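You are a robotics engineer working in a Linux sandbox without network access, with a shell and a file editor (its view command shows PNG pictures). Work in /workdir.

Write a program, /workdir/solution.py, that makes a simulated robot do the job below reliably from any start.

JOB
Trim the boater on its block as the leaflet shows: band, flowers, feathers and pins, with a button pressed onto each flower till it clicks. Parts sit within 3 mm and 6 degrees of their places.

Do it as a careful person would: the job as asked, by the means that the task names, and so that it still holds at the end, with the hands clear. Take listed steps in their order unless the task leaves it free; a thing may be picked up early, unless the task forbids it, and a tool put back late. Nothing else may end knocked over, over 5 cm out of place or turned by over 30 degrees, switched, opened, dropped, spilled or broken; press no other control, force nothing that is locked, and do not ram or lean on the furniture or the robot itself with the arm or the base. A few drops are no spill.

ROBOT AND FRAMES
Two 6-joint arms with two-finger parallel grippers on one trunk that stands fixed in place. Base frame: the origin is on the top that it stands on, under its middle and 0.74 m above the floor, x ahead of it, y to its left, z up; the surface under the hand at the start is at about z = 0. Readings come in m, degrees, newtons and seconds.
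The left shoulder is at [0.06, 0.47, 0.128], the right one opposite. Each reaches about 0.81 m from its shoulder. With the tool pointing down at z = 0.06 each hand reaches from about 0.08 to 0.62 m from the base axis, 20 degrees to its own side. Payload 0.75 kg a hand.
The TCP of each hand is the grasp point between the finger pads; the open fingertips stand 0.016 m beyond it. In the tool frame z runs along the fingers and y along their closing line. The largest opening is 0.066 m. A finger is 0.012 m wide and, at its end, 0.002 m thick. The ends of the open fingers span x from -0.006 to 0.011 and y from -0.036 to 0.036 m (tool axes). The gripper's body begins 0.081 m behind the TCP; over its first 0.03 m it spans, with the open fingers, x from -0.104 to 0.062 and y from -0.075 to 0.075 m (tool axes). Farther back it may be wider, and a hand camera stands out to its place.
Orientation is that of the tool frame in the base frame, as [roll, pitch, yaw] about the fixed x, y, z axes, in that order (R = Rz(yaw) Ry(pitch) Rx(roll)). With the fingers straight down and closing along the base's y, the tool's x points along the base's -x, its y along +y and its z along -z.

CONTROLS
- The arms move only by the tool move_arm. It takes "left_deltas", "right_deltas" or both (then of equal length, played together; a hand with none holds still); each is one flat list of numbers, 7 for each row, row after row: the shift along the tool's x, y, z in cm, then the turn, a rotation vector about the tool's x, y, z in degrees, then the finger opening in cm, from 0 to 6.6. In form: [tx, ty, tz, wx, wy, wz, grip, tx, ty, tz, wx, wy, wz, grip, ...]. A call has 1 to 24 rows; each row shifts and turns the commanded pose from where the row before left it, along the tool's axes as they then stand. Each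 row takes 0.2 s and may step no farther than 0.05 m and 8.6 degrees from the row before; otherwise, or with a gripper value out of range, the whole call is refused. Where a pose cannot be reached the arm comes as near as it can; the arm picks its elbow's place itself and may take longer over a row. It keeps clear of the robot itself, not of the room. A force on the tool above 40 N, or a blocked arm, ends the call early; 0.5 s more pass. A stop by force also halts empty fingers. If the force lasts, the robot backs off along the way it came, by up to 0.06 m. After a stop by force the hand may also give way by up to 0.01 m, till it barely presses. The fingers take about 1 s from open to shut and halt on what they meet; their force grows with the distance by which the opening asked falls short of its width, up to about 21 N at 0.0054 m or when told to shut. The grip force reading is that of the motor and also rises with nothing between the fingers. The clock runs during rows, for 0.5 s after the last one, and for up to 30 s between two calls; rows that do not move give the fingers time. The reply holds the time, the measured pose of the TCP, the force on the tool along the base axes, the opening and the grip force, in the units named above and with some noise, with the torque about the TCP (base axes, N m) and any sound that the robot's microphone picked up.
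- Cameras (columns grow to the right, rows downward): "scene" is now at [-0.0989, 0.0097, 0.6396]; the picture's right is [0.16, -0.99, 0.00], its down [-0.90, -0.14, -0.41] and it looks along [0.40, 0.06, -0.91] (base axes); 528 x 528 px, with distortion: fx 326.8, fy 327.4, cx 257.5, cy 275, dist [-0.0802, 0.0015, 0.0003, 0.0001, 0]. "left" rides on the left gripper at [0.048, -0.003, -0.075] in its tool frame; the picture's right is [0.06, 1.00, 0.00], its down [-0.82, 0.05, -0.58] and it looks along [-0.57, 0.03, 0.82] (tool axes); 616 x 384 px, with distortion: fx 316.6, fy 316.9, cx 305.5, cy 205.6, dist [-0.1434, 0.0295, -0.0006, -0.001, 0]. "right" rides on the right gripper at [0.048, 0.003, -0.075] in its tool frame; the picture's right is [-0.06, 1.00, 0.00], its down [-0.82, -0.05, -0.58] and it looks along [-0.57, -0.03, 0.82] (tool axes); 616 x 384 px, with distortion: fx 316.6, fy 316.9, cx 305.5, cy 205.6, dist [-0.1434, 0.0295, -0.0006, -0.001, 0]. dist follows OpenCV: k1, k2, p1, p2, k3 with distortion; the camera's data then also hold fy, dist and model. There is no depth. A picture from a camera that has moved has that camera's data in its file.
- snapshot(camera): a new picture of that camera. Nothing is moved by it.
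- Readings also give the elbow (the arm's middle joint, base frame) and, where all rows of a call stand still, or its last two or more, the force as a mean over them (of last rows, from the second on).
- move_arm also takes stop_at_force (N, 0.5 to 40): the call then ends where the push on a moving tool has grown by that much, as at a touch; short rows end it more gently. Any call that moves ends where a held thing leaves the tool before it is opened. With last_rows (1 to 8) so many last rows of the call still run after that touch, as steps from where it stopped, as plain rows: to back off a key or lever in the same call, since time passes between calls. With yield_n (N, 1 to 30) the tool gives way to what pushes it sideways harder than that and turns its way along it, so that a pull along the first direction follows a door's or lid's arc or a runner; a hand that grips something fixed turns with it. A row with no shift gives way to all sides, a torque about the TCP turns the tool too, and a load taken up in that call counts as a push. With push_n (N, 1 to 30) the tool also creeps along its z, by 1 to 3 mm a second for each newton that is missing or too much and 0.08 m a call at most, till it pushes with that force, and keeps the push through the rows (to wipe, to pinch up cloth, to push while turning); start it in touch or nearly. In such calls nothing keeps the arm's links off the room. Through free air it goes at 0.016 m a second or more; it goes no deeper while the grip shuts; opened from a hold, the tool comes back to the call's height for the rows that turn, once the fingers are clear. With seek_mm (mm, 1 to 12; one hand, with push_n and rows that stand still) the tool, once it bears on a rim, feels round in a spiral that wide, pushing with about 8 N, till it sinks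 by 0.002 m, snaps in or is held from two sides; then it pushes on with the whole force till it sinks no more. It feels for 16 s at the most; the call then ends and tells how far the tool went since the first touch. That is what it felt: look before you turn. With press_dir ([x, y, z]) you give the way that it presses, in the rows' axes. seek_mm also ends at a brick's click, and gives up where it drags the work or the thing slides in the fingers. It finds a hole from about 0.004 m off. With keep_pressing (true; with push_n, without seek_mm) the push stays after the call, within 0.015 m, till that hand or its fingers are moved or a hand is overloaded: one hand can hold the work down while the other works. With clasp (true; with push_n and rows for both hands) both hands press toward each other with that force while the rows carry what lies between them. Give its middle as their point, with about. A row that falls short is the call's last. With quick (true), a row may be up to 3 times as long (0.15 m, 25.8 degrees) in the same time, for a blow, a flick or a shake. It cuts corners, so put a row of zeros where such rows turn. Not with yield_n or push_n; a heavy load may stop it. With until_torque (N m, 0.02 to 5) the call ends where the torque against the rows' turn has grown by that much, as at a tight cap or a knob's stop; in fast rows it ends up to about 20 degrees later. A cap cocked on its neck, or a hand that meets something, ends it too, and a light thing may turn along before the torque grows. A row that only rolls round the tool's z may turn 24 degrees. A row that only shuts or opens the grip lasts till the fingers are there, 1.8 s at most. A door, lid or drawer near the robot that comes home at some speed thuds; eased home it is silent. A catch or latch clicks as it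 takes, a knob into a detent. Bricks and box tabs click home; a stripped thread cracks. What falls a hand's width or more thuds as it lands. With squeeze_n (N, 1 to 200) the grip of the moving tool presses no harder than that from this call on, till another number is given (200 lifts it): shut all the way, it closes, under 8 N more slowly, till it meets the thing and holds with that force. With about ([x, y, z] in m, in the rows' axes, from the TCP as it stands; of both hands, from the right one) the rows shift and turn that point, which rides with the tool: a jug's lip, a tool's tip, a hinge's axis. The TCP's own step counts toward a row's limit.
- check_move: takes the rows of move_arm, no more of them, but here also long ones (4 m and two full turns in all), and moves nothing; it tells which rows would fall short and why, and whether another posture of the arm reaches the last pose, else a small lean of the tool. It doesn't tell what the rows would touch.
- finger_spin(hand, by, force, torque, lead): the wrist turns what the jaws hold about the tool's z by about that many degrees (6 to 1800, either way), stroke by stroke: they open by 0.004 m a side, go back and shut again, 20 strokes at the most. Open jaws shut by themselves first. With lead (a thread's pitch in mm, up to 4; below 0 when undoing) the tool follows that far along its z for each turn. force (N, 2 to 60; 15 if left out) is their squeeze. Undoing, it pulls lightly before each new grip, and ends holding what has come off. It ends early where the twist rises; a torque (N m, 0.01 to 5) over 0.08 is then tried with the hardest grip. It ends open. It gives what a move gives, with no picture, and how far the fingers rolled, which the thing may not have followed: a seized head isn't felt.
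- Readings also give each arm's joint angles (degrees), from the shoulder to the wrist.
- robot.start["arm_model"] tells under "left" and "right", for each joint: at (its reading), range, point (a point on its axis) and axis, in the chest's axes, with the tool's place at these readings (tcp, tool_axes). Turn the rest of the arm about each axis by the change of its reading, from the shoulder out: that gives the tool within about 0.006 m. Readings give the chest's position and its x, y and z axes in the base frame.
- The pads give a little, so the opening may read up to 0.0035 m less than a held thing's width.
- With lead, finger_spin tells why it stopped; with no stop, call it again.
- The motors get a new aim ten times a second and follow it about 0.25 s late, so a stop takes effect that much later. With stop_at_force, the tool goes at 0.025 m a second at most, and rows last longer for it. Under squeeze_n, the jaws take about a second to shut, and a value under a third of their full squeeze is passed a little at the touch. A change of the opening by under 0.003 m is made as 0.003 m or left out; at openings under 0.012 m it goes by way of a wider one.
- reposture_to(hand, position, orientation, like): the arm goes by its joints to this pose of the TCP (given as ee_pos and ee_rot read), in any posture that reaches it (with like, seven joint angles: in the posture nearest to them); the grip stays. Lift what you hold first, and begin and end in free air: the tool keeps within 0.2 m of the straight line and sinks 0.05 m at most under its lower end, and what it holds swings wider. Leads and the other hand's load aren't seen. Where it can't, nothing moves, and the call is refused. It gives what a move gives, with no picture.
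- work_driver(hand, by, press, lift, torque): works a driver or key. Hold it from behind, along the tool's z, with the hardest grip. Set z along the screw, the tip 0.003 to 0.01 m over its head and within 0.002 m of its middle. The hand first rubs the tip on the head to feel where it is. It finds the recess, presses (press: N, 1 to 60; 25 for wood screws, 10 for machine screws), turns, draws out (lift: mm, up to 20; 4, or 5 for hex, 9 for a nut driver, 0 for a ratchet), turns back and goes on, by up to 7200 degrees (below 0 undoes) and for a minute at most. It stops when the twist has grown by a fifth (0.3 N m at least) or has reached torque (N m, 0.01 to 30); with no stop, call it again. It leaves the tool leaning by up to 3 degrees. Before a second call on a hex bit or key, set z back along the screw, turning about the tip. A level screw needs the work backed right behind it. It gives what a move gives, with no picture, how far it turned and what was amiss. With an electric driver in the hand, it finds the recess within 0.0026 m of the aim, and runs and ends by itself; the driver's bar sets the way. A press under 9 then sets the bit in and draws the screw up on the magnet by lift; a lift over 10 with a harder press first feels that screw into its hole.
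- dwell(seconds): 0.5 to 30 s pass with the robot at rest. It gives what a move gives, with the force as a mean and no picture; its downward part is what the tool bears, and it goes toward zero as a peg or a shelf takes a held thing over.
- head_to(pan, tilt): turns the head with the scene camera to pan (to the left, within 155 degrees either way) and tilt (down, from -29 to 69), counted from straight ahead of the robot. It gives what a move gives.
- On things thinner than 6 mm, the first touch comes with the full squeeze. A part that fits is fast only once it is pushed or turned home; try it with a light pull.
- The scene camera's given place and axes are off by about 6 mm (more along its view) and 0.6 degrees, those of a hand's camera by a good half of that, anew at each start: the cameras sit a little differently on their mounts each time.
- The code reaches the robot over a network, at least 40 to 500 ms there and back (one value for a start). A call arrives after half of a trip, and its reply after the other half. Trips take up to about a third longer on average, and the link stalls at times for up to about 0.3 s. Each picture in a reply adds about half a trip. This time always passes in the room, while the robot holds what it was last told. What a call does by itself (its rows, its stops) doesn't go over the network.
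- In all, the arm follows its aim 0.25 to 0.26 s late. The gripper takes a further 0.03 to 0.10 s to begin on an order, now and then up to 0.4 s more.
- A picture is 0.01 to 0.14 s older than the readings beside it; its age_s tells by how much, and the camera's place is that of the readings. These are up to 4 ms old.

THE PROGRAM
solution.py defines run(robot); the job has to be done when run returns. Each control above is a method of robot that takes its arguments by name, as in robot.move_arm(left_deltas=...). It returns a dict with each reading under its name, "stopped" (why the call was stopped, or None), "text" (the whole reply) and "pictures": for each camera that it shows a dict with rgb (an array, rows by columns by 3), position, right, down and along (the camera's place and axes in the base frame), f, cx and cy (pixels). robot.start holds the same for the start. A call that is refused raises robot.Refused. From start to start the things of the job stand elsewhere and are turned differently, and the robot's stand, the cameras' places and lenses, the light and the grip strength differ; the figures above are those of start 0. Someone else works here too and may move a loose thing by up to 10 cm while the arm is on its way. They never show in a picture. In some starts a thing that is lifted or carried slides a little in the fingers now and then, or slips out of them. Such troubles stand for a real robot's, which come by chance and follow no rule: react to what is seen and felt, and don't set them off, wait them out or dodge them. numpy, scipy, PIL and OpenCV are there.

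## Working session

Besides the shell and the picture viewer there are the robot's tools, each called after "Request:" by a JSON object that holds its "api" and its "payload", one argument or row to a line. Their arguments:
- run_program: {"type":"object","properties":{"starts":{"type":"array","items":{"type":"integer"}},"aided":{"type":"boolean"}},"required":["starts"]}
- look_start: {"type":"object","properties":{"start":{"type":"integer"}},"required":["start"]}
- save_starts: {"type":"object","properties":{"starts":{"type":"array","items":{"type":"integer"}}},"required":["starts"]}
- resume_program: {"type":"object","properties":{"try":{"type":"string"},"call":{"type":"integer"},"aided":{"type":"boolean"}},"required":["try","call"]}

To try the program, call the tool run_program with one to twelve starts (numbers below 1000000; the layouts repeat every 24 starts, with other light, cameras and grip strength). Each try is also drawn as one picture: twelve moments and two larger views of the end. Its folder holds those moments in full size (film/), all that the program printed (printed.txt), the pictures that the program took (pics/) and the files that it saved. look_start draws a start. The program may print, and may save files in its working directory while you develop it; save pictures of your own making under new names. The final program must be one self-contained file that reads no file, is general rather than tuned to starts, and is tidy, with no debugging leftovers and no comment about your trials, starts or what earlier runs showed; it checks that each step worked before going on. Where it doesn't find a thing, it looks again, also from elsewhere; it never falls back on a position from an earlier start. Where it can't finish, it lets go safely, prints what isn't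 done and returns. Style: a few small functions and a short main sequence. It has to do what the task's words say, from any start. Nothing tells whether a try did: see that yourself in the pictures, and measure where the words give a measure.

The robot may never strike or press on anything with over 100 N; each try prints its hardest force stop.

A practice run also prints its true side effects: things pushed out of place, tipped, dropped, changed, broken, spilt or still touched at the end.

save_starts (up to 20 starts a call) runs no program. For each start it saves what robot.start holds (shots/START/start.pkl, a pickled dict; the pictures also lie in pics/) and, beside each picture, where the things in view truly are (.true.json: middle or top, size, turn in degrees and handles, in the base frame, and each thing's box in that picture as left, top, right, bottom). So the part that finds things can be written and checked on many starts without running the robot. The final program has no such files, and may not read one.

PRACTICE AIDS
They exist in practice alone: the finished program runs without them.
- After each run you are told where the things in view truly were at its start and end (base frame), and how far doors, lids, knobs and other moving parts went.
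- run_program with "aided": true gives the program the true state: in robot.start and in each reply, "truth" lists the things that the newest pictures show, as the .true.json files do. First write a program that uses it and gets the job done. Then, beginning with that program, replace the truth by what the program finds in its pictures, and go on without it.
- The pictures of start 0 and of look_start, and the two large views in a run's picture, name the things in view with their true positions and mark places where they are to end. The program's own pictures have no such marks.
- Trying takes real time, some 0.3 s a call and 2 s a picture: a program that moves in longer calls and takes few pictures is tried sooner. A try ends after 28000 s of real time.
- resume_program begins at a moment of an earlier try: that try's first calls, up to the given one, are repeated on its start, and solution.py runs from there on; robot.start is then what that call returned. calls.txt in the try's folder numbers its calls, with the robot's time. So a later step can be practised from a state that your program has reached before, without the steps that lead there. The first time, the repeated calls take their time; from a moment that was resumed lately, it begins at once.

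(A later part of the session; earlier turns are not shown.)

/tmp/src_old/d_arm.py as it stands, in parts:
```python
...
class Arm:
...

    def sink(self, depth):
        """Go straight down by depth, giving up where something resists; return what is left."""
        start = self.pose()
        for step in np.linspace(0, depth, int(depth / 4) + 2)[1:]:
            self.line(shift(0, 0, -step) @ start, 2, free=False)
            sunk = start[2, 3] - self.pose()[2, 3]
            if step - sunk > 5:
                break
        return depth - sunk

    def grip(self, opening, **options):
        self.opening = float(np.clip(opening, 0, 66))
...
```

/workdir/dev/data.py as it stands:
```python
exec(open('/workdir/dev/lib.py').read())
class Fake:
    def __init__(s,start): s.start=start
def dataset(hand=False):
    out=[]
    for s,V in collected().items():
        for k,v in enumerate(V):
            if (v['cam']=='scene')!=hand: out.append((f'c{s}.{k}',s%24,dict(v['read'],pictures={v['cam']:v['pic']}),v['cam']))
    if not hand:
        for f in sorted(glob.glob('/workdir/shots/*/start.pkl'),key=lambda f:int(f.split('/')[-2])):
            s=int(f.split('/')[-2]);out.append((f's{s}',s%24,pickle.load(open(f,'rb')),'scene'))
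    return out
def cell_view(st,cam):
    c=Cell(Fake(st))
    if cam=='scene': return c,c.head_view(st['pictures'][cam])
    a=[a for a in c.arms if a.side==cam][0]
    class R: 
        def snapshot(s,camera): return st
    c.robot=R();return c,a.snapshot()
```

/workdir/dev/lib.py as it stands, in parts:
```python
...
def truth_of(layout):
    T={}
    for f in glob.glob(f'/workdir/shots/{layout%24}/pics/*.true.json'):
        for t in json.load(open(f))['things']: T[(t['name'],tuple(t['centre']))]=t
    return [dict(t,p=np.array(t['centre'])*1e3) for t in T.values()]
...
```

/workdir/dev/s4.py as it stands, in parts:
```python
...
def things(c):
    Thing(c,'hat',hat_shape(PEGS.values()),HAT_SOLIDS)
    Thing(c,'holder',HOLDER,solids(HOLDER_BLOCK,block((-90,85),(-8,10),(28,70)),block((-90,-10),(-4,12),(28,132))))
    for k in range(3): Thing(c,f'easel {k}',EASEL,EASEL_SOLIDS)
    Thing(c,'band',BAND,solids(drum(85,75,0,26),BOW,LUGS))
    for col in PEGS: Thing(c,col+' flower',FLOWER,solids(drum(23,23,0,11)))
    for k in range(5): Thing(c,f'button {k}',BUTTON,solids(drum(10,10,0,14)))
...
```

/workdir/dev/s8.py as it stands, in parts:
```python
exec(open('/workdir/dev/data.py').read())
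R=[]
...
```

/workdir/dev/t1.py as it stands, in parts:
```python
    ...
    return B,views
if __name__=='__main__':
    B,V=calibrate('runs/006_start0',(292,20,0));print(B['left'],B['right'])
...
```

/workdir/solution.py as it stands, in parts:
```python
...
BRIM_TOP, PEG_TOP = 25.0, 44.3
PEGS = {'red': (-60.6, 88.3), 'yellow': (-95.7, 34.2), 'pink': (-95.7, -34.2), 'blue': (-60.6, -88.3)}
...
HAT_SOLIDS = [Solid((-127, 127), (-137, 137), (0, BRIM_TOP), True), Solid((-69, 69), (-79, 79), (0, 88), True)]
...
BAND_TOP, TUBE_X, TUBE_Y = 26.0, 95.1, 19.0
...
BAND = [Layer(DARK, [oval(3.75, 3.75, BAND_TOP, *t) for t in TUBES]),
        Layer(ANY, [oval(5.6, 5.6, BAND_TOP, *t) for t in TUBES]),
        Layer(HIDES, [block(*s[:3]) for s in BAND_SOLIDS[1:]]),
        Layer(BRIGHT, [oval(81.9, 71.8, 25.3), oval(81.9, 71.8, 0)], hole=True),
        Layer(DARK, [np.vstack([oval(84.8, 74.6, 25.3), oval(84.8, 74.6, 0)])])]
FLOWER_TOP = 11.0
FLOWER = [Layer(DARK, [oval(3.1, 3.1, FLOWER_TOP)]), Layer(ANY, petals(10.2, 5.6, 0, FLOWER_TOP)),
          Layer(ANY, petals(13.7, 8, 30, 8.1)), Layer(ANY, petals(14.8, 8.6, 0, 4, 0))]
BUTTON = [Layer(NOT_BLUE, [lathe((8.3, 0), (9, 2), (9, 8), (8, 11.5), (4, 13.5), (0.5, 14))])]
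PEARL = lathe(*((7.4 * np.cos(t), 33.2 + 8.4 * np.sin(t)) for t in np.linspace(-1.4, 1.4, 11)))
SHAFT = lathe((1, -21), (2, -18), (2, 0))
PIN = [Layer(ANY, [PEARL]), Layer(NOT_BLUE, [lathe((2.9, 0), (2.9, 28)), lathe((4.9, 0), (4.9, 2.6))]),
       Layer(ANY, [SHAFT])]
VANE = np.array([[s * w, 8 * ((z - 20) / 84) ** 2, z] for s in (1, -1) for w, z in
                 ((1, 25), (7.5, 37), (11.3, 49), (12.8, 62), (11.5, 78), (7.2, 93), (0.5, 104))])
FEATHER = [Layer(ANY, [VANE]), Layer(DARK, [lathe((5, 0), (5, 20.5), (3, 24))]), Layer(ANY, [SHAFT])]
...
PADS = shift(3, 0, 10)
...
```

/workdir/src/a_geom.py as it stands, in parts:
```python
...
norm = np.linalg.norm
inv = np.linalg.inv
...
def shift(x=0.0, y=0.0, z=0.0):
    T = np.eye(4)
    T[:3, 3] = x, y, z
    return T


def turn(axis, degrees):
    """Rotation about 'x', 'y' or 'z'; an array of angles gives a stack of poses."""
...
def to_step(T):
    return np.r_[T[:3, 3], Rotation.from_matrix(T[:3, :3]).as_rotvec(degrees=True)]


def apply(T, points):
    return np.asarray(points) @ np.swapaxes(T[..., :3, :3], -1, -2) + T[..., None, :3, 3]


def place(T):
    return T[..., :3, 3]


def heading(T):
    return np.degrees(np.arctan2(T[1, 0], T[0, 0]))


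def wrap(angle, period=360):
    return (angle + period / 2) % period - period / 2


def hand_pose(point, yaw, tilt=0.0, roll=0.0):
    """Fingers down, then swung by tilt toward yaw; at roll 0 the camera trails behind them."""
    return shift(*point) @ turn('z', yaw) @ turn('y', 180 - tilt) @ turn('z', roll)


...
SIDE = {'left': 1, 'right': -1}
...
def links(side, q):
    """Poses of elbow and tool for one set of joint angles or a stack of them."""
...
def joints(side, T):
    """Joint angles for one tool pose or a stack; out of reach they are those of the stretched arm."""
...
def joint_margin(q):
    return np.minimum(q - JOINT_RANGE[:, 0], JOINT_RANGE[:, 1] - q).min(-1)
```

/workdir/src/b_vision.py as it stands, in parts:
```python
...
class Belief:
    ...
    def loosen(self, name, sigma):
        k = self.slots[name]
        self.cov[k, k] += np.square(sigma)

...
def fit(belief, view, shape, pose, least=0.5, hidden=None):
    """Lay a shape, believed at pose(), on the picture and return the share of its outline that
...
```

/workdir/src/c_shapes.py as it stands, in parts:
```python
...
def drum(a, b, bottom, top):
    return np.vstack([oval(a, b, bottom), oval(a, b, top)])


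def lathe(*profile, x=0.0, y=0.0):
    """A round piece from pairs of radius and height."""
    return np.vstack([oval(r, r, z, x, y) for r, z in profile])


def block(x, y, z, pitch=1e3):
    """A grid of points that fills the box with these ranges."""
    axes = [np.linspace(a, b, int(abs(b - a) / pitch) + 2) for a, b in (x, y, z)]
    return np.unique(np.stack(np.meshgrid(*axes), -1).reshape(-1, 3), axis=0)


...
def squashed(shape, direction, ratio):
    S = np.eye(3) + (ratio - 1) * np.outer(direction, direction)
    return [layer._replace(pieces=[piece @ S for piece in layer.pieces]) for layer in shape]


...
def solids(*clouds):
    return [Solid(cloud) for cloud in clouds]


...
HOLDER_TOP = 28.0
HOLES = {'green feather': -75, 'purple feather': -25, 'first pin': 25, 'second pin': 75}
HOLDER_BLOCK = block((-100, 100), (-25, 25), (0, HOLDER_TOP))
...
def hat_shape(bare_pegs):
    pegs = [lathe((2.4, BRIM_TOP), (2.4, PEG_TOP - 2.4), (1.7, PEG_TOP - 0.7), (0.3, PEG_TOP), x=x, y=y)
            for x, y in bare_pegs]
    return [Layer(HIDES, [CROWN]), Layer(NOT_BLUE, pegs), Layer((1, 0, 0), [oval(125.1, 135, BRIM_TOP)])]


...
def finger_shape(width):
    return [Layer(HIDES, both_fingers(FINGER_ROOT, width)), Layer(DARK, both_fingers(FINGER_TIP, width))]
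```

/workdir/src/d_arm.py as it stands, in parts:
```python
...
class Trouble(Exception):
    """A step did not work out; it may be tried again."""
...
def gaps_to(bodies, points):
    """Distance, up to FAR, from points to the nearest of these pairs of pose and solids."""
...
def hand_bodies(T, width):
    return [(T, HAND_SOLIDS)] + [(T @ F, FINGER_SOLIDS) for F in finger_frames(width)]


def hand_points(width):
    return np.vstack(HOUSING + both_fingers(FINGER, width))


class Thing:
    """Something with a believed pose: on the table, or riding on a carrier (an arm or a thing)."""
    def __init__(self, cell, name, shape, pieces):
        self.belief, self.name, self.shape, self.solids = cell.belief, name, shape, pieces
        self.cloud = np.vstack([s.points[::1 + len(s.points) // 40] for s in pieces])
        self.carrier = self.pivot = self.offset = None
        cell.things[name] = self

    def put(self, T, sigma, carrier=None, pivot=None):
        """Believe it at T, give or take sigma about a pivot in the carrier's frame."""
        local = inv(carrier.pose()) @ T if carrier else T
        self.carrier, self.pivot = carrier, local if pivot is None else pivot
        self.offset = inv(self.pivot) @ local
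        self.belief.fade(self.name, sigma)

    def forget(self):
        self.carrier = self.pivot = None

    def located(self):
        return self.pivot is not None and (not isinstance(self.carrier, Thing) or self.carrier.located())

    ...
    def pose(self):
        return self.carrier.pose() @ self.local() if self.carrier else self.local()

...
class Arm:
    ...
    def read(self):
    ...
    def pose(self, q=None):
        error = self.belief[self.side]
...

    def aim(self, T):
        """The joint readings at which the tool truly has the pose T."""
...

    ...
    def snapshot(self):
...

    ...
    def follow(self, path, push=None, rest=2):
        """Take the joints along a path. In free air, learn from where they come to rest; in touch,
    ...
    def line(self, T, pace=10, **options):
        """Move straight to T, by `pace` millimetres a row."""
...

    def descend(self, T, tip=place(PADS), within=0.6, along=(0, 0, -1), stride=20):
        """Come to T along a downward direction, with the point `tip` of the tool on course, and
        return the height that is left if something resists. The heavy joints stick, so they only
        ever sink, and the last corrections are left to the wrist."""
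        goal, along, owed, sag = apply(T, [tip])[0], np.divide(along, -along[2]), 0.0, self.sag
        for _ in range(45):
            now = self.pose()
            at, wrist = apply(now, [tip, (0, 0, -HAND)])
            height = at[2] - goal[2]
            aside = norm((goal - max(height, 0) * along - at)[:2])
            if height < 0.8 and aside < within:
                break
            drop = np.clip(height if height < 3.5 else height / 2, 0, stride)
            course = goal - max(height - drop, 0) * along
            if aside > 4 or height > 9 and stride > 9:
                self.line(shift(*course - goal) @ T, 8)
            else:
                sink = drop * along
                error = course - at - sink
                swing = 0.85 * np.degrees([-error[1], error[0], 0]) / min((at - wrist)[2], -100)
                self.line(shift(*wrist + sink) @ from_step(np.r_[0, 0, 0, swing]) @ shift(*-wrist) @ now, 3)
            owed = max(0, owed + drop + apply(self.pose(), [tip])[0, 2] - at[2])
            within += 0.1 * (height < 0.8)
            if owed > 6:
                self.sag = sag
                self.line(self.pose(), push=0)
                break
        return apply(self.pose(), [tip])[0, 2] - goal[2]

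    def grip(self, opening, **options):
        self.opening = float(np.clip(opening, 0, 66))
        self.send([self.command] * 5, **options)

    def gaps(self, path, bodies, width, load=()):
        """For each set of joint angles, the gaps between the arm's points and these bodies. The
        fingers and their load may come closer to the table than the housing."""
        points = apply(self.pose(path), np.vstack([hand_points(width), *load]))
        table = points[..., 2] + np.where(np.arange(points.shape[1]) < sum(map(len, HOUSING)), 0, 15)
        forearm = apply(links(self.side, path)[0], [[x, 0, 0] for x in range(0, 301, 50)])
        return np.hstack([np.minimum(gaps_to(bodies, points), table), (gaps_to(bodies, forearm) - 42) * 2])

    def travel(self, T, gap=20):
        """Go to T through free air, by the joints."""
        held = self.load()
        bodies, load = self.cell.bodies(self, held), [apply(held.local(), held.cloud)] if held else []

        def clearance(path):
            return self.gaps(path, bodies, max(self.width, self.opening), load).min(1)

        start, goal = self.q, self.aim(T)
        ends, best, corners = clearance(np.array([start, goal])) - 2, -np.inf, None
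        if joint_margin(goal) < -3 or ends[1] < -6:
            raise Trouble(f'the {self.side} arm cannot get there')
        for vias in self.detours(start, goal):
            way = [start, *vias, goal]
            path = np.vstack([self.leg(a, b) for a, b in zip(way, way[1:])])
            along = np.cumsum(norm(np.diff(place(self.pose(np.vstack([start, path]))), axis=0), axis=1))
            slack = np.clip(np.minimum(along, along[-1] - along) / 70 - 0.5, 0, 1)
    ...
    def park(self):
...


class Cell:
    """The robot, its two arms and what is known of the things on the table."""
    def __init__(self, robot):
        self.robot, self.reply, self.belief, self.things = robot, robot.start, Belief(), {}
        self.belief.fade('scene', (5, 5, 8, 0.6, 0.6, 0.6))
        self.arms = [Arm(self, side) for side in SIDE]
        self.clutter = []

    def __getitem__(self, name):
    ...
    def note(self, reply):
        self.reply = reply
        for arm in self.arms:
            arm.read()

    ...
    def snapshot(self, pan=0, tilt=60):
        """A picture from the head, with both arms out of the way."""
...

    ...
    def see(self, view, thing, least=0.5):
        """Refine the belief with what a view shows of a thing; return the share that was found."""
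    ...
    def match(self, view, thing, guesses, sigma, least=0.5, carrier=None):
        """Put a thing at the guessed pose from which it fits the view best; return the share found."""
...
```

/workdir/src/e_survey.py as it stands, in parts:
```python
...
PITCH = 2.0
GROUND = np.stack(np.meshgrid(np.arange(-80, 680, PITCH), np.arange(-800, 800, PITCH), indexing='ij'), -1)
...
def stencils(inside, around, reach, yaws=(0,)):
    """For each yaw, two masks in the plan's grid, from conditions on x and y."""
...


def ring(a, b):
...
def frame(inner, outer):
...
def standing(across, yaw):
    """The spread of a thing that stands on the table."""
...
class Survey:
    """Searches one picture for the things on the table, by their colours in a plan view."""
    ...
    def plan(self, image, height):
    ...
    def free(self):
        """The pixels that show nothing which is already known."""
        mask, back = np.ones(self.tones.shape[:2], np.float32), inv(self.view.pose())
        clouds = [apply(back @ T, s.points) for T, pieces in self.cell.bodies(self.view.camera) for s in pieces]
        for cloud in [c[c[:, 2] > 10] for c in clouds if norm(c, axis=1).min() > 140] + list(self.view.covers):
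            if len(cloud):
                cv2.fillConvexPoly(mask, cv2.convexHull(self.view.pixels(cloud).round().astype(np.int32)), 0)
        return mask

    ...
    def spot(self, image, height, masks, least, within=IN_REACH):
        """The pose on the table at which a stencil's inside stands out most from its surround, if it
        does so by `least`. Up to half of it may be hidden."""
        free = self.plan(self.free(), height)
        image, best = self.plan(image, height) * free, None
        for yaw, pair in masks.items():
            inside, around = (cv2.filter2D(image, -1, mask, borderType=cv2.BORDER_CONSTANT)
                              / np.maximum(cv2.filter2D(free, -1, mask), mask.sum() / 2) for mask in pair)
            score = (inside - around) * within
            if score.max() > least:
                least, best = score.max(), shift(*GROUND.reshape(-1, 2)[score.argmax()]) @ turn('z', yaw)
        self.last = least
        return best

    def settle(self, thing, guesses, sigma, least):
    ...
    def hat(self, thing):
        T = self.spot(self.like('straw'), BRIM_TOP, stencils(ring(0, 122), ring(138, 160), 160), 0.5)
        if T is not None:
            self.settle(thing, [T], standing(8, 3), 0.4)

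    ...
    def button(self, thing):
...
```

```bash
cd /workdir; python3 - <<'E'
p='src/d_arm.py';s=open(p).read()
s=s.replace('''    def put(self, T, sigma, carrier=None, pivot=None):
        """Believe it at T, give or take sigma about a pivot in the carrier's frame."""
        local = inv(carrier.pose()) @ T if carrier else T
        self.carrier, self.pivot = carrier, local if pivot is None else pivot
        self.offset = inv(self.pivot) @ local
''','''    def put(self, T, sigma, carrier=None, pivot=None):
        """Believe it at T in the carrier's frame, give or take sigma about a pivot."""
        self.carrier, self.pivot = carrier, T if pivot is None else pivot
        self.offset = inv(self.pivot) @ T
''')
s=s.replace("self.belief, self.name, self.shape, self.solids = cell.belief, name, shape, pieces","self.cell, self.belief, self.name, self.shape, self.solids = cell, cell.belief, name, shape, pieces")
s=s.replace('''    def grip(self, opening, **options):''','''    def sink(self, depth):
        """Go straight down without steering, as far as nothing resists; return the depth that is left."""
        start, sunk = self.pose(), 0.0
        for step in np.linspace(0, depth, int(depth / 7) + 2)[1:]:
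            self.line(shift(0, 0, -step) @ start, 2, push=0)
            sunk = start[2, 3] - self.pose()[2, 3]
            if step - sunk > 4:
                break
        return depth - sunk

    def grip(self, opening, **options):''')
s=s.replace(''', along=(0, 0, -1), stride=20):''',''', along=(0, 0, -1)):''').replace("height / 2, 0, stride)","height / 2, 0, 20)").replace("if aside > 4 or height > 9 and stride > 9:","if aside > 4 or height > 9:")
a=s.index("    def gaps(self");b=s.index("        start, goal = self.q, self.aim(T)")
s=s[:a]+'''    def points(self, path, width, load=()):
        """For each set of joint angles, points of the hand with its load, and of the forearm's axis."""
        return (apply(self.pose(path), np.vstack([hand_points(width), *load])),
                apply(links(self.side, path)[0], [[x, 0, 0] for x in range(0, 301, 50)]))

    def travel(self, T, gap=20):
        """Go to T through free air, by the joints."""
        held = self.load()
        bodies, load = self.cell.bodies(self, held), [apply(held.local(), held.cloud)] if held else []

        def clearance(path):
            hand, forearm = self.points(path, max(self.width, self.opening), load)
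            return np.hstack([gaps_to(bodies, hand), hand[..., 2] - 10, gaps_to(bodies, forearm) - 35]).min(1)

'''+s[b:]
s=s.replace("        self.clutter = []\n","        self.room, self.doubts, self.clicks = None, [], 0\n")
s=s.replace("""        self.reply = reply
        for arm""","""        self.reply = reply
        self.clicks += any(sound in str(reply.get('heard')) for sound in ('snap', 'click'))
        for arm""")
open(p,'w').write(s)

p='src/e_survey.py';s=open(p).read()
s=s.replace("""        mask, back = np.ones(self.tones.shape[:2], np.float32), inv(self.view.pose())""","""        mask, back = (self.view.rgb.min(-1) < 235).astype(np.float32), inv(self.view.pose())""")
s=s.replace('"""The pixels that show nothing which is already known."""','"""The pixels that show nothing which is already known, and are not bleached by the light."""')
s=s.replace("""            score = (inside - around) * within
""","""            score = (inside - around - 0.25 * doubts) * within
""").replace("""        image, best = self.plan(image, height) * free, None
""","""        image, best = self.plan(image, height) * free, None
        doubts = sum(norm(GROUND - point[:2], axis=-1) < 25 for point in self.cell.doubts)
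""")
s=s.replace("stencils(ring(0, 122), ring(138, 160), 160), 0.5)","stencils(ring(0, 122), ring(138, 160), 160), 0.3)").replace("self.settle(thing, [T], standing(8, 3), 0.4)","self.settle(thing, [T], standing(10, 3), 0.5)")
s+='''
    def room(self):
        """For each place in the plan, the distance to the nearest unknown thing."""
        strange = self.plan((norm(self.tones[..., :2], axis=-1) > 0.12) * self.free(), 12) > 0.5
        strange = cv2.morphologyEx(strange.astype(np.uint8), cv2.MORPH_OPEN, np.ones((7, 7)))
        return PITCH * cv2.distanceTransform(1 - strange, cv2.DIST_L2, 3)


def clutter_gaps(cell, points):
    """Distance from points to the unknown things on the table, which are taken to be low."""
    i, j = np.moveaxis(np.clip((points[..., :2] - GROUND[0, 0]) / PITCH, 0, np.subtract(cell.room.shape, 1)), -1, 0)
    return np.hypot(cell.room[i.astype(int), j.astype(int)], np.maximum(points[..., 2] - 25, 0))
'''
open(p,'w').write(s)
E
cat > src/f_parts.py <<'E'
# ---------------------------------------------------------------- parts and how to hold them

# A grip is the tool's pose in the part's frame, where the part is `width` thick. Only a grip that
# `sets` is sure enough for putting the part in its place.
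Grip = namedtuple('Grip', 'tool cost opening width squeeze sets', defaults=[200, True])
# A part looks the same after each `period` of yaw (0 if it is round). Its `tip` meets its place
# when it is still `entry` above it. `search` finds it on the table.
Kind = namedtuple('Kind', 'shape solids grips period tip entry search')


def pinch(point, yaw, tilt=0, roll=0):
    return hand_pose(point, yaw, tilt, roll) @ inv(PADS)


def low_pinches(*jaws):
    """Grips on a flat thing, with the fingertips just off the ground. Those that lean most reach
    under the brim."""
    leans = (0, 0, 0), (15, 0, 0), (30, 0, 0), (42, 0, 0), (42, 0, 3), (15, 180, 0), (30, 180, 0)
    return [Grip(pinch((-short, 0, 1.5 + 7.8 * np.cos(np.radians(tilt - 40))), 0, tilt, roll),
                 (tilt / 30) ** 2 + roll / 180 + short / 2, *jaws) for tilt, roll, short in leans]


BAND_GRIPS = [Grip(pinch((-95.1, 0, 14), 0, tilt, roll), abs(tilt) / 12 + roll / 90, 64, 48, sets=not roll)
              for tilt in (-15, 0, 15, 30) for roll in (0, 180)]
PIN_GRIPS = [Grip(pinch((0, 0, 33), 0, tilt), tilt / 30, 28, 14.5) for tilt in (0, 12, 25)]
FEATHER_GRIPS = ([Grip(pinch((0, 3, 65), yaw, tilt), abs(tilt - 30) / 30, 24, 6.3, 10, False)
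                  for yaw in (0, 180) for tilt in (0, 15, 30, 50)]
                 + [Grip(pinch((0, 0, 12), yaw, tilt), abs(tilt - 50) / 10, 24, 10, 4)
                    for yaw in (90, -90) for tilt in (40, 50, 60)])
KINDS = {
    'band': Kind(BAND, solids(drum(85, 75, 0, BAND_TOP), BOW, LUGS), BAND_GRIPS, 360, 0, CROWN_TOP - BRIM_TOP,
                 Survey.band),
    'flower': Kind(FLOWER, solids(lathe((23, 0), (23, 5), (15, FLOWER_TOP))), low_pinches(54, 44.7, 3), 60, 0,
                   PEG_TOP - BRIM_TOP, Survey.flower),
    'button': Kind(BUTTON, solids(*BUTTON[0].pieces), low_pinches(28, 18), 0, 0,
                   PEG_TOP - BRIM_TOP - FLOWER_TOP, Survey.button),
    'pin': Kind(PIN, solids(PEARL, lathe((4, 0), (3, 28)), SHAFT), PIN_GRIPS, 0, -SHAFT_LENGTH, SHAFT_LENGTH, None),
    'feather': Kind(FEATHER, solids(FERRULE, np.vstack(VANE), SHAFT), FEATHER_GRIPS, 360, -SHAFT_LENGTH,
                    SHAFT_LENGTH, None)}


class Part(Thing):
    """A thing that belongs at the pose `spot` on its `seat`."""

    def __init__(self, cell, name, seat, spot):
        self.kind = KINDS[name.split()[-1]]
        super().__init__(cell, name, self.kind.shape, self.kind.solids)
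        self.seat, self.spot, self.grip, self.troubles = seat, spot, None, 0
        self.turns = turn('z', np.arange(0, 360, self.kind.period or 30))

    def goal(self):
        return self.seat.pose() @ self.spot

    def holder(self):
        return self.carrier if isinstance(self.carrier, Arm) else None

    def look(self):
        """Felt and feathers are squashed by the fingers."""
        if self.holder() and self.grip.squeeze < 200:
            return squashed(self.shape, self.local()[1, :3], np.clip((self.carrier.width + 1) / self.grip.width, 0.6, 1))
        return self.shape

    def sits(self):
        """Whether it is in its place, with a margin for what the cameras cannot tell."""
        if self.carrier is not self.seat:
            return False
        off = inv(self.goal()) @ self.pose()
        yaw = wrap(heading(off), self.kind.period) if self.kind.period else 0
        return norm(place(off)) < 2.8 and np.hypot(yaw, np.degrees(np.arccos(min(off[2, 2], 1)))) < 5


def leaflet(cell):
    """The things of the job, and its parts in the order of the leaflet's steps."""
    hat = Thing(cell, 'hat', hat_shape(PEGS.values()), HAT_SOLIDS)
    holder = Thing(cell, 'holder', HOLDER, solids(HOLDER_BLOCK))
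    for number in range(3):
        Thing(cell, f'easel {number}', EASEL, EASEL_SOLIDS)
    band = Part(cell, 'band', hat, shift(0, 0, BRIM_TOP) @ turn('z', -90))
    flowers = [Part(cell, f'{colour} flower', hat, shift(*peg, BRIM_TOP) @ turn('z', 30)) for colour, peg in PEGS.items()]
    buttons = [Part(cell, f'{colour} flower\'s button', hat, shift(*peg, BRIM_TOP + FLOWER_TOP + 1))
               for colour, peg in PEGS.items()]
    pins = [Part(cell, name, band, shift(*tube)) for name, tube in zip(('first pin', 'second pin'), PLAIN_TUBES)]
    feathers = [Part(cell, name, band, shift(*tube) @ turn('z', 90))
                for name, tube in zip(('green feather', 'purple feather'), BOW_TUBES[::-1])]
    for part in pins + feathers:
        part.put(shift(HOLES[part.name], 0, HOLDER_TOP), (1, 1, 0.3, 2, 2, 2), holder)
    return [band, *flowers, *buttons, *pins, *feathers]
E
cat > src/g_plan.py <<'E'
# ---------------------------------------------------------------- choosing poses

STANDOFF, DETOUR, HOPELESS = 70, 5, 60
Choice = namedtuple('Choice', 'cost arm grip tool')


def strain(arm, poses, width, bodies):
    """What each of these tool poses costs an arm, for lack of reach or of room."""
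    q = arm.aim(poses.reshape(-1, 4, 4))
    margin = joint_margin(q)
    cost, able = np.full(len(q), np.inf), margin > 2
    if able.any():
        hand, forearm = arm.points(q[able], width)
        scale = 1 + np.maximum(-hand_points(width)[:, 2], 0) / 50
        table = hand[..., 2] + 8
        gaps = np.hstack([np.minimum(gaps_to(bodies, hand), table) / scale, (gaps_to(bodies, forearm) - 35) / 4])
        clutter = (clutter_gaps(arm.cell, hand) / scale).min(1)
        cost[able] = (np.maximum(25 - margin[able], 0) / 10) ** 2 + (np.maximum(5 - gaps.min(1), 0) / 1.8) ** 2
        cost[able] += np.maximum(6 - clutter, 0) + norm(q[able] - arm.q, axis=1) / 200
    return cost.reshape(poses.shape[:-2])


def access(arm, part, grip, tools, rise, *skip):
    """What it costs to hold a part at each of these tool poses, to come there and to leave. A part
    comes out of a seat by a `rise`, and off the table along the fingers."""
    bodies = arm.cell.bodies(*arm.cell.arms, part, *skip)
    back = [tools @ shift(0, 0, -way) for way in (0, 12, 30, STANDOFF)]
    up = [shift(0, 0, way) @ tools for way in (rise / 2, rise + 30) if rise]
    cost = strain(arm, np.array(back + up), grip.opening, bodies).max(0) + grip.cost
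    if not rise:
        cloud = apply(np.array(back[1:3]) @ inv(grip.tool), part.cloud)
        cost += 2 * np.maximum(1 - gaps_to(bodies, cloud).min((0, 2)), 0)
    return cost


def ways_to_hold(part, T, rise, arms, grips, jitter=0):
    """For each arm and grip, the best way to hold a part that has the pose T."""
    choices = []
    for arm in arms:
        for grip in grips:
            tools = part.turns @ grip.tool
            costs = access(arm, part, grip, T @ tools, rise) + jitter * np.random.rand(len(tools))
            choices.append(Choice(costs.min(), arm, grip, tools[costs.argmin()]))
    return choices


def cheapest(choices, what):
    best = min(choices, key=lambda choice: choice.cost, default=None)
    if best is None or best.cost > HOPELESS:
        raise Trouble(f'there is no way to {what}')
    return best


def ways_to_set(part):
    choices = ways_to_hold(part, part.goal(), part.kind.entry, part.cell.arms, part.kind.grips)
    return [choice if choice.grip.sets else choice._replace(cost=np.inf) for choice in choices]


def onward(part, settings):
    """For each arm and grip, the cost of getting the part to its place from there: at once, or
    after it was set down or handed over and taken anew."""
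    def anew(way, other):
        return part.kind.tip == 0 or other.arm is not way.arm and other.grip.sets != way.grip.sets

    return [min([way.cost] + [DETOUR + other.cost for other in settings if anew(way, other)]) for way in settings]


def choose_grip(part, rest):
    rise = part.kind.entry if part.carrier else 0
    choices = ways_to_hold(part, part.pose(), rise, part.cell.arms, part.kind.grips, 2 * part.troubles)
    return cheapest([c._replace(cost=c.cost + more) for c, more in zip(choices, rest)], f'take the {part.name}')


def choose_relay(arm, part):
    """A free place on the table where this arm can leave a part for a better grip."""
    cell, yaws = part.cell, turn('z', np.arange(0, part.kind.period or 1, 60))
    spots = np.array([shift(*point) @ yaw for point in block((70, 400), (-210, 360), (0, 0), 30) for yaw in yaws])
    cloud = apply(spots, part.cloud)
    room = np.minimum(gaps_to(cell.bodies(*cell.arms, part), cloud), clutter_gaps(cell, cloud)).min(1)
    costs = norm(place(spots) - (130, 0, 0), axis=1) / 50 + (np.maximum(35 - room, 0) / 8) ** 2
    best, choices = cheapest(ways_to_set(part), f'set the {part.name}'), []
    for k in np.argsort(costs)[:10]:
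        leave, take = (ways_to_hold(part, spots[k], 0, [a], [g])[0] for a, g in ((arm, part.grip), best[1:3]))
        choices.append(leave._replace(cost=costs[k] + leave.cost + take.cost, tool=spots[k] @ leave.tool))
    return cheapest(choices, f'set the {part.name} down').tool @ inv(part.grip.tool)


def choose_meeting(giver, part):
    """Where to hold out a part, and the other hand's grip on it."""
    taker, bodies, choices = giver.other(), part.cell.bodies(*part.cell.arms, part), []
    places = np.array([shift(x, y, z) @ turn('z', yaw) for x in (150, 200, 250) for y in (-60, 0, 60)
                       for z in (130, 170) for yaw in range(0, 360, 15)])
    held = inv(part.local())
    giving = strain(giver, np.array([places @ held @ shift(0, 0, -way) for way in (0, STANDOFF)]), 24, bodies).max(0)
    for way in ways_to_set(part):
        if way.arm is taker and way.cost < HOPELESS:
            tools = np.array([way.grip.tool @ shift(0, 0, -back) for back in (0, STANDOFF)])
            apart = gaps_to(hand_bodies(held, part.grip.opening), apply(tools, hand_points(way.grip.opening))).min()
            costs = giving + strain(taker, places @ tools[:, None], way.grip.opening, bodies).max(0)
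            cost = costs.min() + way.cost + (max(30 - apart, 0) / 8) ** 2
            choices.append(Choice(cost, taker, way.grip, places[costs.argmin()]))
    return cheapest(choices, f'hand the {part.name} over')


def vantages(point, distance, yaws, tilts):
    """Tool poses whose camera sees a point past the fingertips."""
    ahead = np.array([48, 0, -75]) + distance * np.array([-0.34, 0, 0.94])
    return np.array([hand_pose(point, yaw, tilt) @ shift(*-ahead) for yaw in yaws for tilt in tilts])


def view_from(arms, point, distance, yaw=None, tilt=15):
    """Take a picture of a point with a hand camera, about from that side and with that lean."""
    cell, choices = arms[0].cell, []
    yaws, tilts = np.arange(-180, 180, 20), np.arange(0, 46, 15)
    poses = vantages(point, distance, yaws, tilts)
    wish = (abs(wrap(yaws - (yaws if yaw is None else yaw)))[:, None] / 20 + abs(tilts - tilt) / 15).ravel()
    for arm in arms:
        bodies = cell.bodies(*cell.arms)
        costs = wish + 5 * strain(arm, shift(0, 0, -20) @ poses, 66, bodies)
        choices.append(Choice(costs.min(), arm, None, poses[costs.argmin()]))
    _, arm, _, T = cheapest(choices, 'look there')
    arm.other().park()
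    arm.opening = 66
    arm.travel(T, 30)
    return arm.snapshot()
E
cat > src/h_work.py <<'E'
# ---------------------------------------------------------------- looking

IN_HAND = (1.5, 0.5, 1.5, 2, 4, 2)        # spread of a part's pose about the pads
SLIDE = (1.5, 0.2, 1.5, 0.7, 3, 0.7)      # what it may slide on the way
NUDGE = (0.5, 0.5, 0.1, 0.1, 0.1, 1)      # what a touch may move the hat and its band
LET_GO = (1, 1, 1, 1.5, 1.5, 2.5)


def survey(cell, view):
    """Search a view for whatever is not located. The head's view renews all that lies on the table."""
    search, hat, holder = Survey(cell, view), cell['hat'], cell['holder']
    loose = [t for t in cell.things.values() if isinstance(t, Part) and t.kind.search and not t.carrier]
    if view.camera is None:
        for thing in loose + [holder]:
            thing.forget()
        if not hat.located() or cell.see(view, hat) < 0.5:
            hat.forget()
    for thing, find in ((hat, search.hat), (holder, search.holder)):
        if not thing.located():
            find(thing)
    if hat.located():
        for easel in [t for t in cell.things.values() if t.shape is EASEL and cell.room is None]:
            search.easel(easel)
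        for part in loose:
            if not part.located():
                part.kind.search(search, part)
        if view.camera is None:
            cell.room = search.room()


def all_views(cell):
    """Views of the table: from the head, then from the hands, round the hat and farther out."""
    for pan in (0, 35, -35, 0):
        yield cell.snapshot(pan)
    for radius, tilt in ((130, 30), (280, 0)) if cell['hat'].located() else ():
        for angle in (180, 240, 290, 340, 120, 70, 20):
            point = place(cell['hat'].pose() @ turn('z', angle) @ shift(radius))
            try:
                yield view_from(cell.arms, point, 260, angle + 180, tilt)
            except Trouble:
                continue


def find(thing):
    for view in all_views(thing.cell):
        survey(thing.cell, view)
        if thing.located():
            return
    raise Trouble(f'the {thing.name} is not to be seen')


def calibrate(arm):
    """Learn an arm's errors from its camera's views of its own fingertips and of the hat."""
    cell, hat, side = arm.cell, arm.cell['hat'], SIDE[arm.side]
    for yaw, tilt, distance in ((-50, 15, 300), (10, 10, 270), (-100, 30, 250)):
        view = view_from([arm], place(hat.pose()) + (0, 0, 35), distance, yaw * side, tilt)
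        covers, view.covers = view.covers, []
        fit(cell.belief, view, finger_shape(arm.width), arm.pose, 0.6)
        view.covers = covers
        cell.see(view, hat, 0.6)


def glance(arm, part, least=0.45):
    """Refine the belief with a picture of a part, the hat and the band on it; say if the part showed."""
    cell, view = arm.cell, arm.snapshot()
    for thing in (cell['hat'], cell['band']):
        if thing is not part and (thing is cell['hat'] or thing.carrier is cell['hat']):
            cell.see(view, thing, 0.55)
    return cell.see(view, part, least) >= least


def first_look(arm, part):
    """Make sure of a part, and of what stands close by it, before reaching for it."""
    cell, view = arm.cell, arm.snapshot()
    cell.see(view, cell['hat'], 0.55)
    if part.carrier:
        cell.see(view, part.carrier, 0.55)
        share = cell.see(view, part)
    else:
        guesses = [part.pose() @ turn('z', yaw) for yaw in ((0, 20, 40) if part.kind.period == 60 else (0,))]
        share = cell.match(view, part, guesses, standing(5, 10 if part.kind.period == 60 else 4))
    if share < 0.5:
        raise Gone(part)
    for other in cell.things.values():
        if isinstance(other, Part) and other is not part and other.located() and not other.carrier:
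            if norm(place(other.pose() - part.pose())) < 90:
                cell.see(view, other, 0.6)


class Gone(Trouble):
    """A part is not where it was believed to be."""

    def __init__(self, part):
        super().__init__(f'the {part.name} is not where it was')
        part.cell.doubts.append(place(part.pose()))
        (part.carrier if part.carrier is part.cell['holder'] else part).forget()


# ---------------------------------------------------------------- handling

def holds(arm, grip):
    return 0.45 * grip.width < arm.width + 1 < grip.width + 5


def back_off(arm, way=STANDOFF):
    arm.line(arm.pose() @ shift(0, 0, -10), 4, rest=0, push=0)
    arm.line(arm.pose() @ shift(0, 0, 10 - way), 15)


def close_on(arm, part, grip, tool):
    """From the standoff, bring the fingers round a part and shut them."""
    def target(back=0):
        return part.pose() @ tool @ shift(0, 0, -back)

    arm.line(target(24), 12)
    glance(arm, part)
    arm.descend(target(), within=0.8, along=target()[:3, 2])
    arm.grip(0, squeeze_n=grip.squeeze)
    if not holds(arm, grip):
        arm.grip(grip.opening)
        back_off(arm)
        raise Trouble(f'the fingers missed the {part.name}')
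    held = inv(arm.pose()) @ part.pose() @ tool @ inv(grip.tool)
    held[1, 3] -= (held @ grip.tool @ PADS)[1, 3]
    part.grip = grip
    part.put(held, IN_HAND, arm, PADS)


def pick(part):
    rest, seen = onward(part, ways_to_set(part)), None
    for _ in range(3):
        _, arm, grip, tool = choose_grip(part, rest)
        standoff = part.pose() @ tool @ shift(0, 0, -STANDOFF)
        if arm is seen and norm(to_step(inv(arm.pose()) @ standoff)) < 25:
            break
        arm.other().park()
        arm.opening = grip.opening
        arm.travel(standoff)
        first_look(arm, part)
        seen = arm
    arm.opening, seated = grip.opening, part.carrier
    close_on(arm, part, grip, tool)
    if seated:
        arm.line(shift(0, 0, part.kind.entry + 5) @ arm.pose(), 4, push=0)
        arm.line(shift(0, 0, 30) @ arm.pose())
    else:
        back_off(arm)
    glance(arm, part)


def lower(arm, part, goal, entry):
    """Set a held part on goal(), where it slips into something for the last `entry` millimetres."""
    def tool(height):
        return shift(0, 0, height) @ goal() @ inv(part.local())

    def tip():
        return apply(part.local(), [(0, 0, part.kind.tip)])[0]

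    arm.other().park()
    arm.travel(tool(entry + 35))
    for _ in range(3):
        part.belief.loosen(part.name, SLIDE)
        glance(arm, part)
        if entry:
            arm.descend(tool(entry + 10), tip(), 2)
            part.belief.loosen(part.name, np.divide(SLIDE, 2))
            glance(arm, part)
        arm.descend(tool(entry + 2), tip(), 0.5 if entry else 2)
        if arm.sink(part.pose()[2, 3] - goal()[2, 3] - 0.5) < 3.5:
            return
        arm.line(tool(entry + 25), 5)
        nudged(part.cell)
    raise Trouble(f'the {part.name} does not go home')


def nudged(cell):
    for name in ('hat', 'band'):
        cell.belief.loosen(name, NUDGE)


def let_go(arm, part, T, seat):
    """Open the hand on a part that should now have the pose T on its seat, and check it."""
    arm.grip(min(part.grip.opening, arm.width + 12))
    part.put(T, LET_GO, seat)
    nudged(part.cell)
    back_off(arm, 60)
    if not glance(arm, part) and part.kind is not KINDS['button']:
        if part.cell.see(view_from([arm], place(part.pose()), 180), part) < 0.5:
            raise Gone(part)


def hand_over(giver, part):
    _, taker, grip, meeting = choose_meeting(giver, part)
    giver.travel(meeting @ inv(part.local()))
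    part.belief.loosen(part.name, SLIDE)
    glance(giver, part)
    taker.opening = grip.opening
    taker.travel(part.pose() @ grip.tool @ shift(0, 0, -STANDOFF))
    if not glance(taker, part):
        raise Trouble(f'the {taker.side} hand does not see the {part.name}')
    close_on(taker, part, grip, grip.tool)
    giver.grip(giver.width + 20)
    back_off(giver)


def deliver(arm, part):
    """Put a held part in its place, or pass it on toward a better grip."""
    settings = ways_to_set(part)
    way, least = next(pair for pair in zip(settings, onward(part, settings)) if pair[0][1:3] == (arm, part.grip))
    if way.cost <= min(least + 2, HOPELESS):
        spot = part.spot @ way.tool @ inv(part.grip.tool)
        lower(arm, part, lambda: part.seat.pose() @ spot, part.kind.entry)
        let_go(arm, part, spot, part.seat)
    elif part.kind.tip:
        hand_over(arm, part)
    else:
        spot = choose_relay(arm, part)
        lower(arm, part, lambda: spot, 0)
        let_go(arm, part, spot, None)


def press(button):
    """Bear down on a button with the shut fingertips, harder and harder, till it clicks."""
    cell, choices = button.cell, []
    tips = shift(3, 0, 16)
    tilts = np.repeat((0, 12, 24), 12)
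    tools = np.array([hand_pose((0, 0, BUTTON_TOP), 30 * k, tilt) @ inv(tips) for k, tilt in enumerate(tilts)])
    for arm in cell.arms:
        poses = np.array([shift(0, 0, height) @ button.goal() @ tools for height in (0, 40)])
        costs = strain(arm, poses, 0, cell.bodies(*cell.arms, button)).max(0) + tilts / 8
        choices.append(Choice(costs.min(), arm, None, tools[costs.argmin()]))
    _, arm, _, tool = cheapest(choices, f'press the {button.name}')
    arm.other().park()
    arm.opening = 0
    arm.travel(shift(0, 0, 30) @ button.goal() @ tool)
    arm.grip(0, squeeze_n=200)
    glance(arm, button)
    arm.descend(shift(0, 0, 3) @ button.goal() @ tool, place(tips))
    start, clicks = arm.aim(button.goal() @ tool), cell.clicks
    for force in range(4, 42, 4):
        arm.follow([start], push=force)
        if cell.clicks > clicks:
            break
    arm.line(shift(0, 0, 40) @ arm.pose(), 5, push=0)
    nudged(cell)
    if cell.clicks == clicks:
        raise Trouble(f'the {button.name} did not click')


# ---------------------------------------------------------------- the job

def recover(cell):
    """After a trouble: note what the hands have lost and get them clear."""
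    for arm in cell.arms:
        part = arm.load()
        if part and not holds(arm, part.grip):
            part.forget()
        if arm.pose()[2, 3] < 130:
            arm.line(shift(0, 0, 40) @ arm.pose(), 5, push=0)


def attach(part):
    """Bring a part to its place from wherever it is; say whether that worked."""
    for _ in range(24):
        try:
            if part.holder():
                deliver(part.holder(), part)
            elif not part.located():
                find(part)
            elif not part.sits():
                pick(part)
            else:
                if part.kind is KINDS['button']:
                    press(part)
                return True
        except Trouble as trouble:
            print(f'{trouble}; trying again')
            part.troubles += 1
            if part.troubles > 5:
                return False
            recover(part.cell)
    return False


def run(robot):
    cell = Cell(robot)
    parts = leaflet(cell)
    find(cell['hat'])
    for arm in cell.arms[::-1]:
        calibrate(arm)
    survey(cell, cell.snapshot())
    while parts and attach(parts[0]):
        parts.pop(0)
    for arm in cell.arms:
        arm.park()
    print('Not done: ' + ', '.join(part.name for part in parts) if parts else 'The boater is trimmed.')
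E
cat > dev/p1.py <<'E'
exec(open('/workdir/dev/data.py').read())
def world(l):
    st=pickle.load(open(f'/workdir/shots/{l}/start.pkl','rb'));c,v=cell_view(st,'scene');parts=leaflet(c);tr=truth_of(l)
    for a in c.arms: a.q=a.aim(hand_pose((200,490*SIDE[a.side],260),0))
    g=lambda n:[t for t in tr if n in t['name']]
    P=lambda t,dy=0:shift(*t['p'][:2])@turn('z',t['yaw']+dy)
    Z=standing(.1,.1);H=P(g('boater')[0],90);c['hat'].put(H,Z)
    c['band'].put(P(g('band')[0])@shift(-3.5),Z)
    f=g('green feather')[0];c['holder'].put(P(f)@shift(75,-3),Z)
    for col in PEGS: c[col+' flower'].put(P(g(col+' felt')[0]),Z)
    for col,t in zip(PEGS,g('button')): c[col+" flower's button"].put(P(t),Z)
    m=[t for t in g('leaflet') if t['yaw']<0]
    c['easel 0'].put(P(m[0],90)@shift(-96) if m else H@shift(150,-200),Z)
    c['easel 1'].put(H@shift(234+96,290)@turn('z',180),Z);c['easel 2'].put(H@shift(150,-670),Z)
    st=np.zeros(GROUND.shape[:2],np.uint8);d=GROUND-H[:2,3];st[(abs(d[...,0])<85)&(d[...,1]<-380)]=1
    c.room=PITCH*cv2.distanceTransform(1-st,cv2.DIST_L2,3)
    return c,parts
def gname(part,g): return [k for k,x in enumerate(part.kind.grips) if x is g][0]
if __name__=='__main__':
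  for l in eval(sys.argv[1]):
    c,parts=world(l);line=f'{l}: ';t0=time.time()
    for p in parts:
        try:
            S=ways_to_set(p);rest=onward(p,S);ch=choose_grip(p,rest)
            k=[i for i,w in enumerate(S) if w.arm is ch.arm and w.grip is ch.grip][0]
            line+=f'{p.name[0]}{p.name.split()[-1][0]} {ch.arm.side[0].upper()}{gname(p,ch.grip)} {ch.cost-rest[k]:.0f}+{rest[k]:.0f}'
            if S[k].cost>rest[k]+2:
                p.grip=ch.grip;p.put(inv(ch.grip.tool),IN_HAND,ch.arm,PADS)
                if p.kind.tip: m=choose_meeting(ch.arm,p);line+=f'>H{gname(p,m.grip)} {m.cost:.0f}'+(f' {place(m.tool)} {heading(m.tool):.0f}' if l==0 else '')
                else: T=choose_relay(ch.arm,p);line+='>(%d,%d)'%tuple(T[:2,3])
        except Trouble as e: line+=' !!'+str(e)
        line+=' | ';p.put(p.spot,LET_GO,p.seat)
    print(line,'%.0fs'%(time.time()-t0),flush=True)
E
python3 dev/p1.py "range(4)"
```

```text
0: bb L2 1+2 | rf L1 1+3 | yf L0 1+3 | pf R0 1+3 | bf R0 1+3 | rb R1 1+4 | yb R0 0+3 | pb R0 0+3 | bb R0 0+3 | fp L0 1+1 | sp L0 0+0 | gf L2 1+7>H9 31 [250.  60. 170.] -45 | pf L2 1+6>H9 30 [250.  60. 170.] -45 |  4s
1: bb L2 1+2 | rf L0 1+3 | yf R0 1+3 | pf R0 1+3 | bf R0 0+3 | rb R0 0+3 | yb R0 0+3 | pb R0 1+3 | bb R0 1+2 | fp L0 1+1 | sp L0 0+1 | gf L2 1+6>H9 30 | pf L2 1+6>H9 30 |  4s
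2: bb L2 2+2 | rf R0 1+3 | yf L0 1+3 | pf R0 0+3 | bf R0 1+3 | rb R2 13+4 | yb R0 0+3 | pb R0 0+3 | bb R0 0+2 | fp L0 1+1 | sp L0 0+1 | gf L2 1+6>H9 30 | pf L2 1+6>H9 30 |  4s
3: bb L2 1+2 | rf R0 0+3 | yf R0 1+3 | pf R0 1+3 | bf R0 1+3 | rb R0 1+3 | yb R0 0+3 | pb R0 1+3 | bb R0 0+2 | fp L0 1+1 | sp L0 0+1 | gf L3 2+6>H10 11 | pf L3 1+6>H10 11 |  4s
```

```bash
cd /workdir; cat > dev/p2.py <<'E'
exec(open('/workdir/dev/data.py').read())
for z in (65,78):
  for gt in (0,15,30,40,50,60,70):
    g=pinch((0,3,z),0,gt)
    print(z,gt,[round(float(gaps_to(hand_bodies(g,24),apply(np.array([pinch((0,0,12),90,t)@shift(0,0,-b) for b in (0,35,70)]),hand_points(24))).min())) for t in (40,50,60,70,80)])
E
python3 dev/p2.py; python3 dev/p1.py "range(4,24)" | sed 's/| fp.*| gf/| gf/'
```

```text
65 0 [-13, -10, -13, 7, 24]
65 15 [-15, -13, -12, 0, 19]
65 30 [-14, -14, -12, -1, 17]
65 40 [-19, -4, -4, 2, 18]
65 50 [-12, 0, 9, 9, 21]
65 60 [-7, 0, 11, 19, 26]
65 70 [-7, 2, 8, 16, 23]
78 0 [-11, -14, -3, 17, 33]
78 15 [-14, -15, -6, 12, 28]
78 30 [-15, -13, -7, 11, 25]
78 40 [-12, -7, -3, 12, 26]
78 50 [-8, 0, 10, 16, 27]
78 60 [-6, 5, 16, 23, 30]
78 70 [-3, 6, 15, 21, 28]
4: bb L2 1+2 | rf L1 1+3 | yf R0 0+7>(125,-10) | pf L0 1+3 | bf R0 1+3 | rb R0 1+7>(125,-10) | yb L2 2+4 | pb R1 1+3 | bb R0 0+3 | gf L6 1+7>H9 31 | pf L6 1+6>H9 30 |  4s
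5: bb L2 1+2 | rf R0 1+3 | yf R0 0+3 | pf R0 0+3 | bf R0 2+3 | rb R0 1+3 | yb R0 0+3 | pb R0 0+3 | bb R0 1+2 | gf L2 1+6>H9 30 | pf L2 1+6>H9 30 |  4s
6: bb L2 1+2 | rf R0 0+4 | yf R0 0+3 | pf R0 1+3 | bf R2 2+5 | rb R1 1+3 | yb R0 1+3 | pb R0 0+3 | bb R0 0+2 | gf L6 1+6>H9 30 | pf L6 1+6>H9 30 |  4s
7: bb L2 2+2 | rf R0 1+8>(97,103) | yf R0 0+3 | pf R0 1+3 | bf R0 1+3 | rb R0 1+7>(125,-10) | yb R0 1+3 | pb R0 1+3 | bb R0 1+2 | gf L2 1+6>H9 30 | pf L2 1+6>H9 30 |  4s
8: bb L2 1+2 | rf L0 1+2 | yf R0 1+8>(125,-10) | pf R0 0+3 | bf R0 1+3 | rb R1 1+7>(125,-10) | yb R1 1+4 | pb R0 1+3 | bb R0 1+3 | gf L3 2+6>H10 11 | pf L3 2+6>H10 11 |  4s
9: bb L3 2+7>(125,132) | rf R0 0+4 | yf R0 0+3 | pf R0 0+3 | bf R0 1+3 | rb R1 1+3 | yb R0 1+3 | pb R0 1+3 | bb R0 0+2 | gf L2 1+6>H9 30 | pf L2 1+6>H9 30 |  4s
10: bb L2 1+2 | rf L1 1+3 | yf R0 0+3 | pf R0 1+3 | bf R0 0+3 | rb R0 0+7>(125,-10) | yb R0 1+3 | pb R0 0+3 | bb R2 3+4 | gf L3 1+6>H10 11 | pf L3 1+6>H10 11 |  4s
11: bb L2 1+2 | rf R0 1+3 | yf R0 1+3 | pf R0 0+3 | bf R0 0+3 | rb R4 4+8>(97,-39) | yb R0 1+3 | pb R0 1+3 | bb R0 1+2 | gf L2 1+6>H9 30 | pf L2 1+6>H9 30 |  4s
12: bb L2 1+2 | rf R0 0+4 | yf R0 0+3 | pf R0 1+3 | bf R1 1+3 | rb R1 1+3 | yb R6 7+5 | pb R0 2+3 | bb R0 0+2 | gf L2 1+6>H9 30 | pf L2 1+6>H9 30 |  4s
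13: bb L2 2+2 | rf R0 1+3 | yf R0 0+3 | pf R0 1+3 | bf R0 1+3 | rb L1 5+3 | yb R0 0+3 | pb R0 2+3 | bb R0 0+2 | gf L2 1+6>H9 30 | pf L2 1+6>H9 30 |  4s
14: bb L2 1+2 | rf L1 2+3 | yf R0 0+3 | pf R0 0+3 | bf R0 0+3 | rb R0 1+7>(125,-10) | yb R0 0+3 | pb R0 0+3 | bb R0 0+2 | gf L2 1+6>H9 30 | pf L2 1+6>H9 30 |  4s
15: bb L2 1+2 | rf R0 0+8>(125,-10) | yf R0 1+3 | pf L0 1+3 | bf R0 1+3 | rb R0 0+7>(125,-10) | yb R0 1+3 | pb R0 0+3 | bb R0 0+2 | gf L2 1+6>H9 30 | pf L2 1+6>H9 30 |  4s
16: bb L2 1+2 | rf L0 1+3 | yf R0 1+3 | pf R0 1+3 | bf R0 0+3 | rb L0 1+2 | yb R0 0+3 | pb R1 1+3 | bb R0 1+2 | gf L2 1+6>H9 30 | pf L2 1+6>H9 30 |  4s
17: bb L2 1+2 | rf R0 1+8>(125,18) | yf R0 0+3 | pf R0 0+3 | bf R0 1+3 | rb R0 1+7>(125,-10) | yb R0 0+3 | pb R0 0+3 | bb R0 1+2 | gf L2 1+6>H9 30 | pf L2 1+6>H9 30 |  4s
18: bb L2 1+2 | rf R0 1+8>(152,-67) | yf R0 0+3 | pf R0 1+3 | bf R0 0+3 | rb R0 0+7>(125,-10) | yb R0 1+3 | pb R0 0+3 | bb R0 1+2 | gf L3 1+6>H10 11 | pf L3 1+6>H10 11 |  4s
19: bb L2 1+2 | rf R1 1+8>(125,-10) | yf R0 1+3 | pf R0 1+3 | bf R0 0+3 | rb L0 1+2 | yb R0 0+3 | pb R0 0+3 | bb R0 0+2 | gf L3 1+6>H10 11 | pf L3 1+6>H10 11 |  4s
20: bb L2 1+2 | rf R0 1+8>(125,-10) | yf R0 1+3 | pf L0 1+3 | bf R0 0+3 | rb L0 1+2 | yb R0 1+3 | pb R2 2+4 | bb R0 0+2 | gf L2 1+6>H9 30 | pf L2 1+6>H9 30 |  4s
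21: bb L2 1+2 | rf L1 2+3 | yf R0 1+3 | pf R0 1+3 | bf R0 1+3 | rb L0 0+2 | yb R0 0+3 | pb R0 0+3 | bb R0 1+2 | gf L2 1+6>H9 30 | pf L2 1+6>H9 30 |  4s
22: bb L2 1+2 | rf L0 1+3 | yf R0 1+3 | pf R0 1+3 | bf R0 0+3 | rb R0 1+3 | yb R0 0+3 | pb R0 1+3 | bb R0 1+2 | gf L3 1+6>H10 11 | pf L3 1+6>H10 11 |  4s
23: bb L2 1+2 | rf R0 1+3 | yf R0 0+3 | pf R0 0+3 | bf R0 1+3 | rb L1 2+3 | yb R0 0+3 | pb R0 1+3 | bb R0 0+2 | gf L2 1+6>H9 30 | pf L2 1+6>H9 30 |  4s
```

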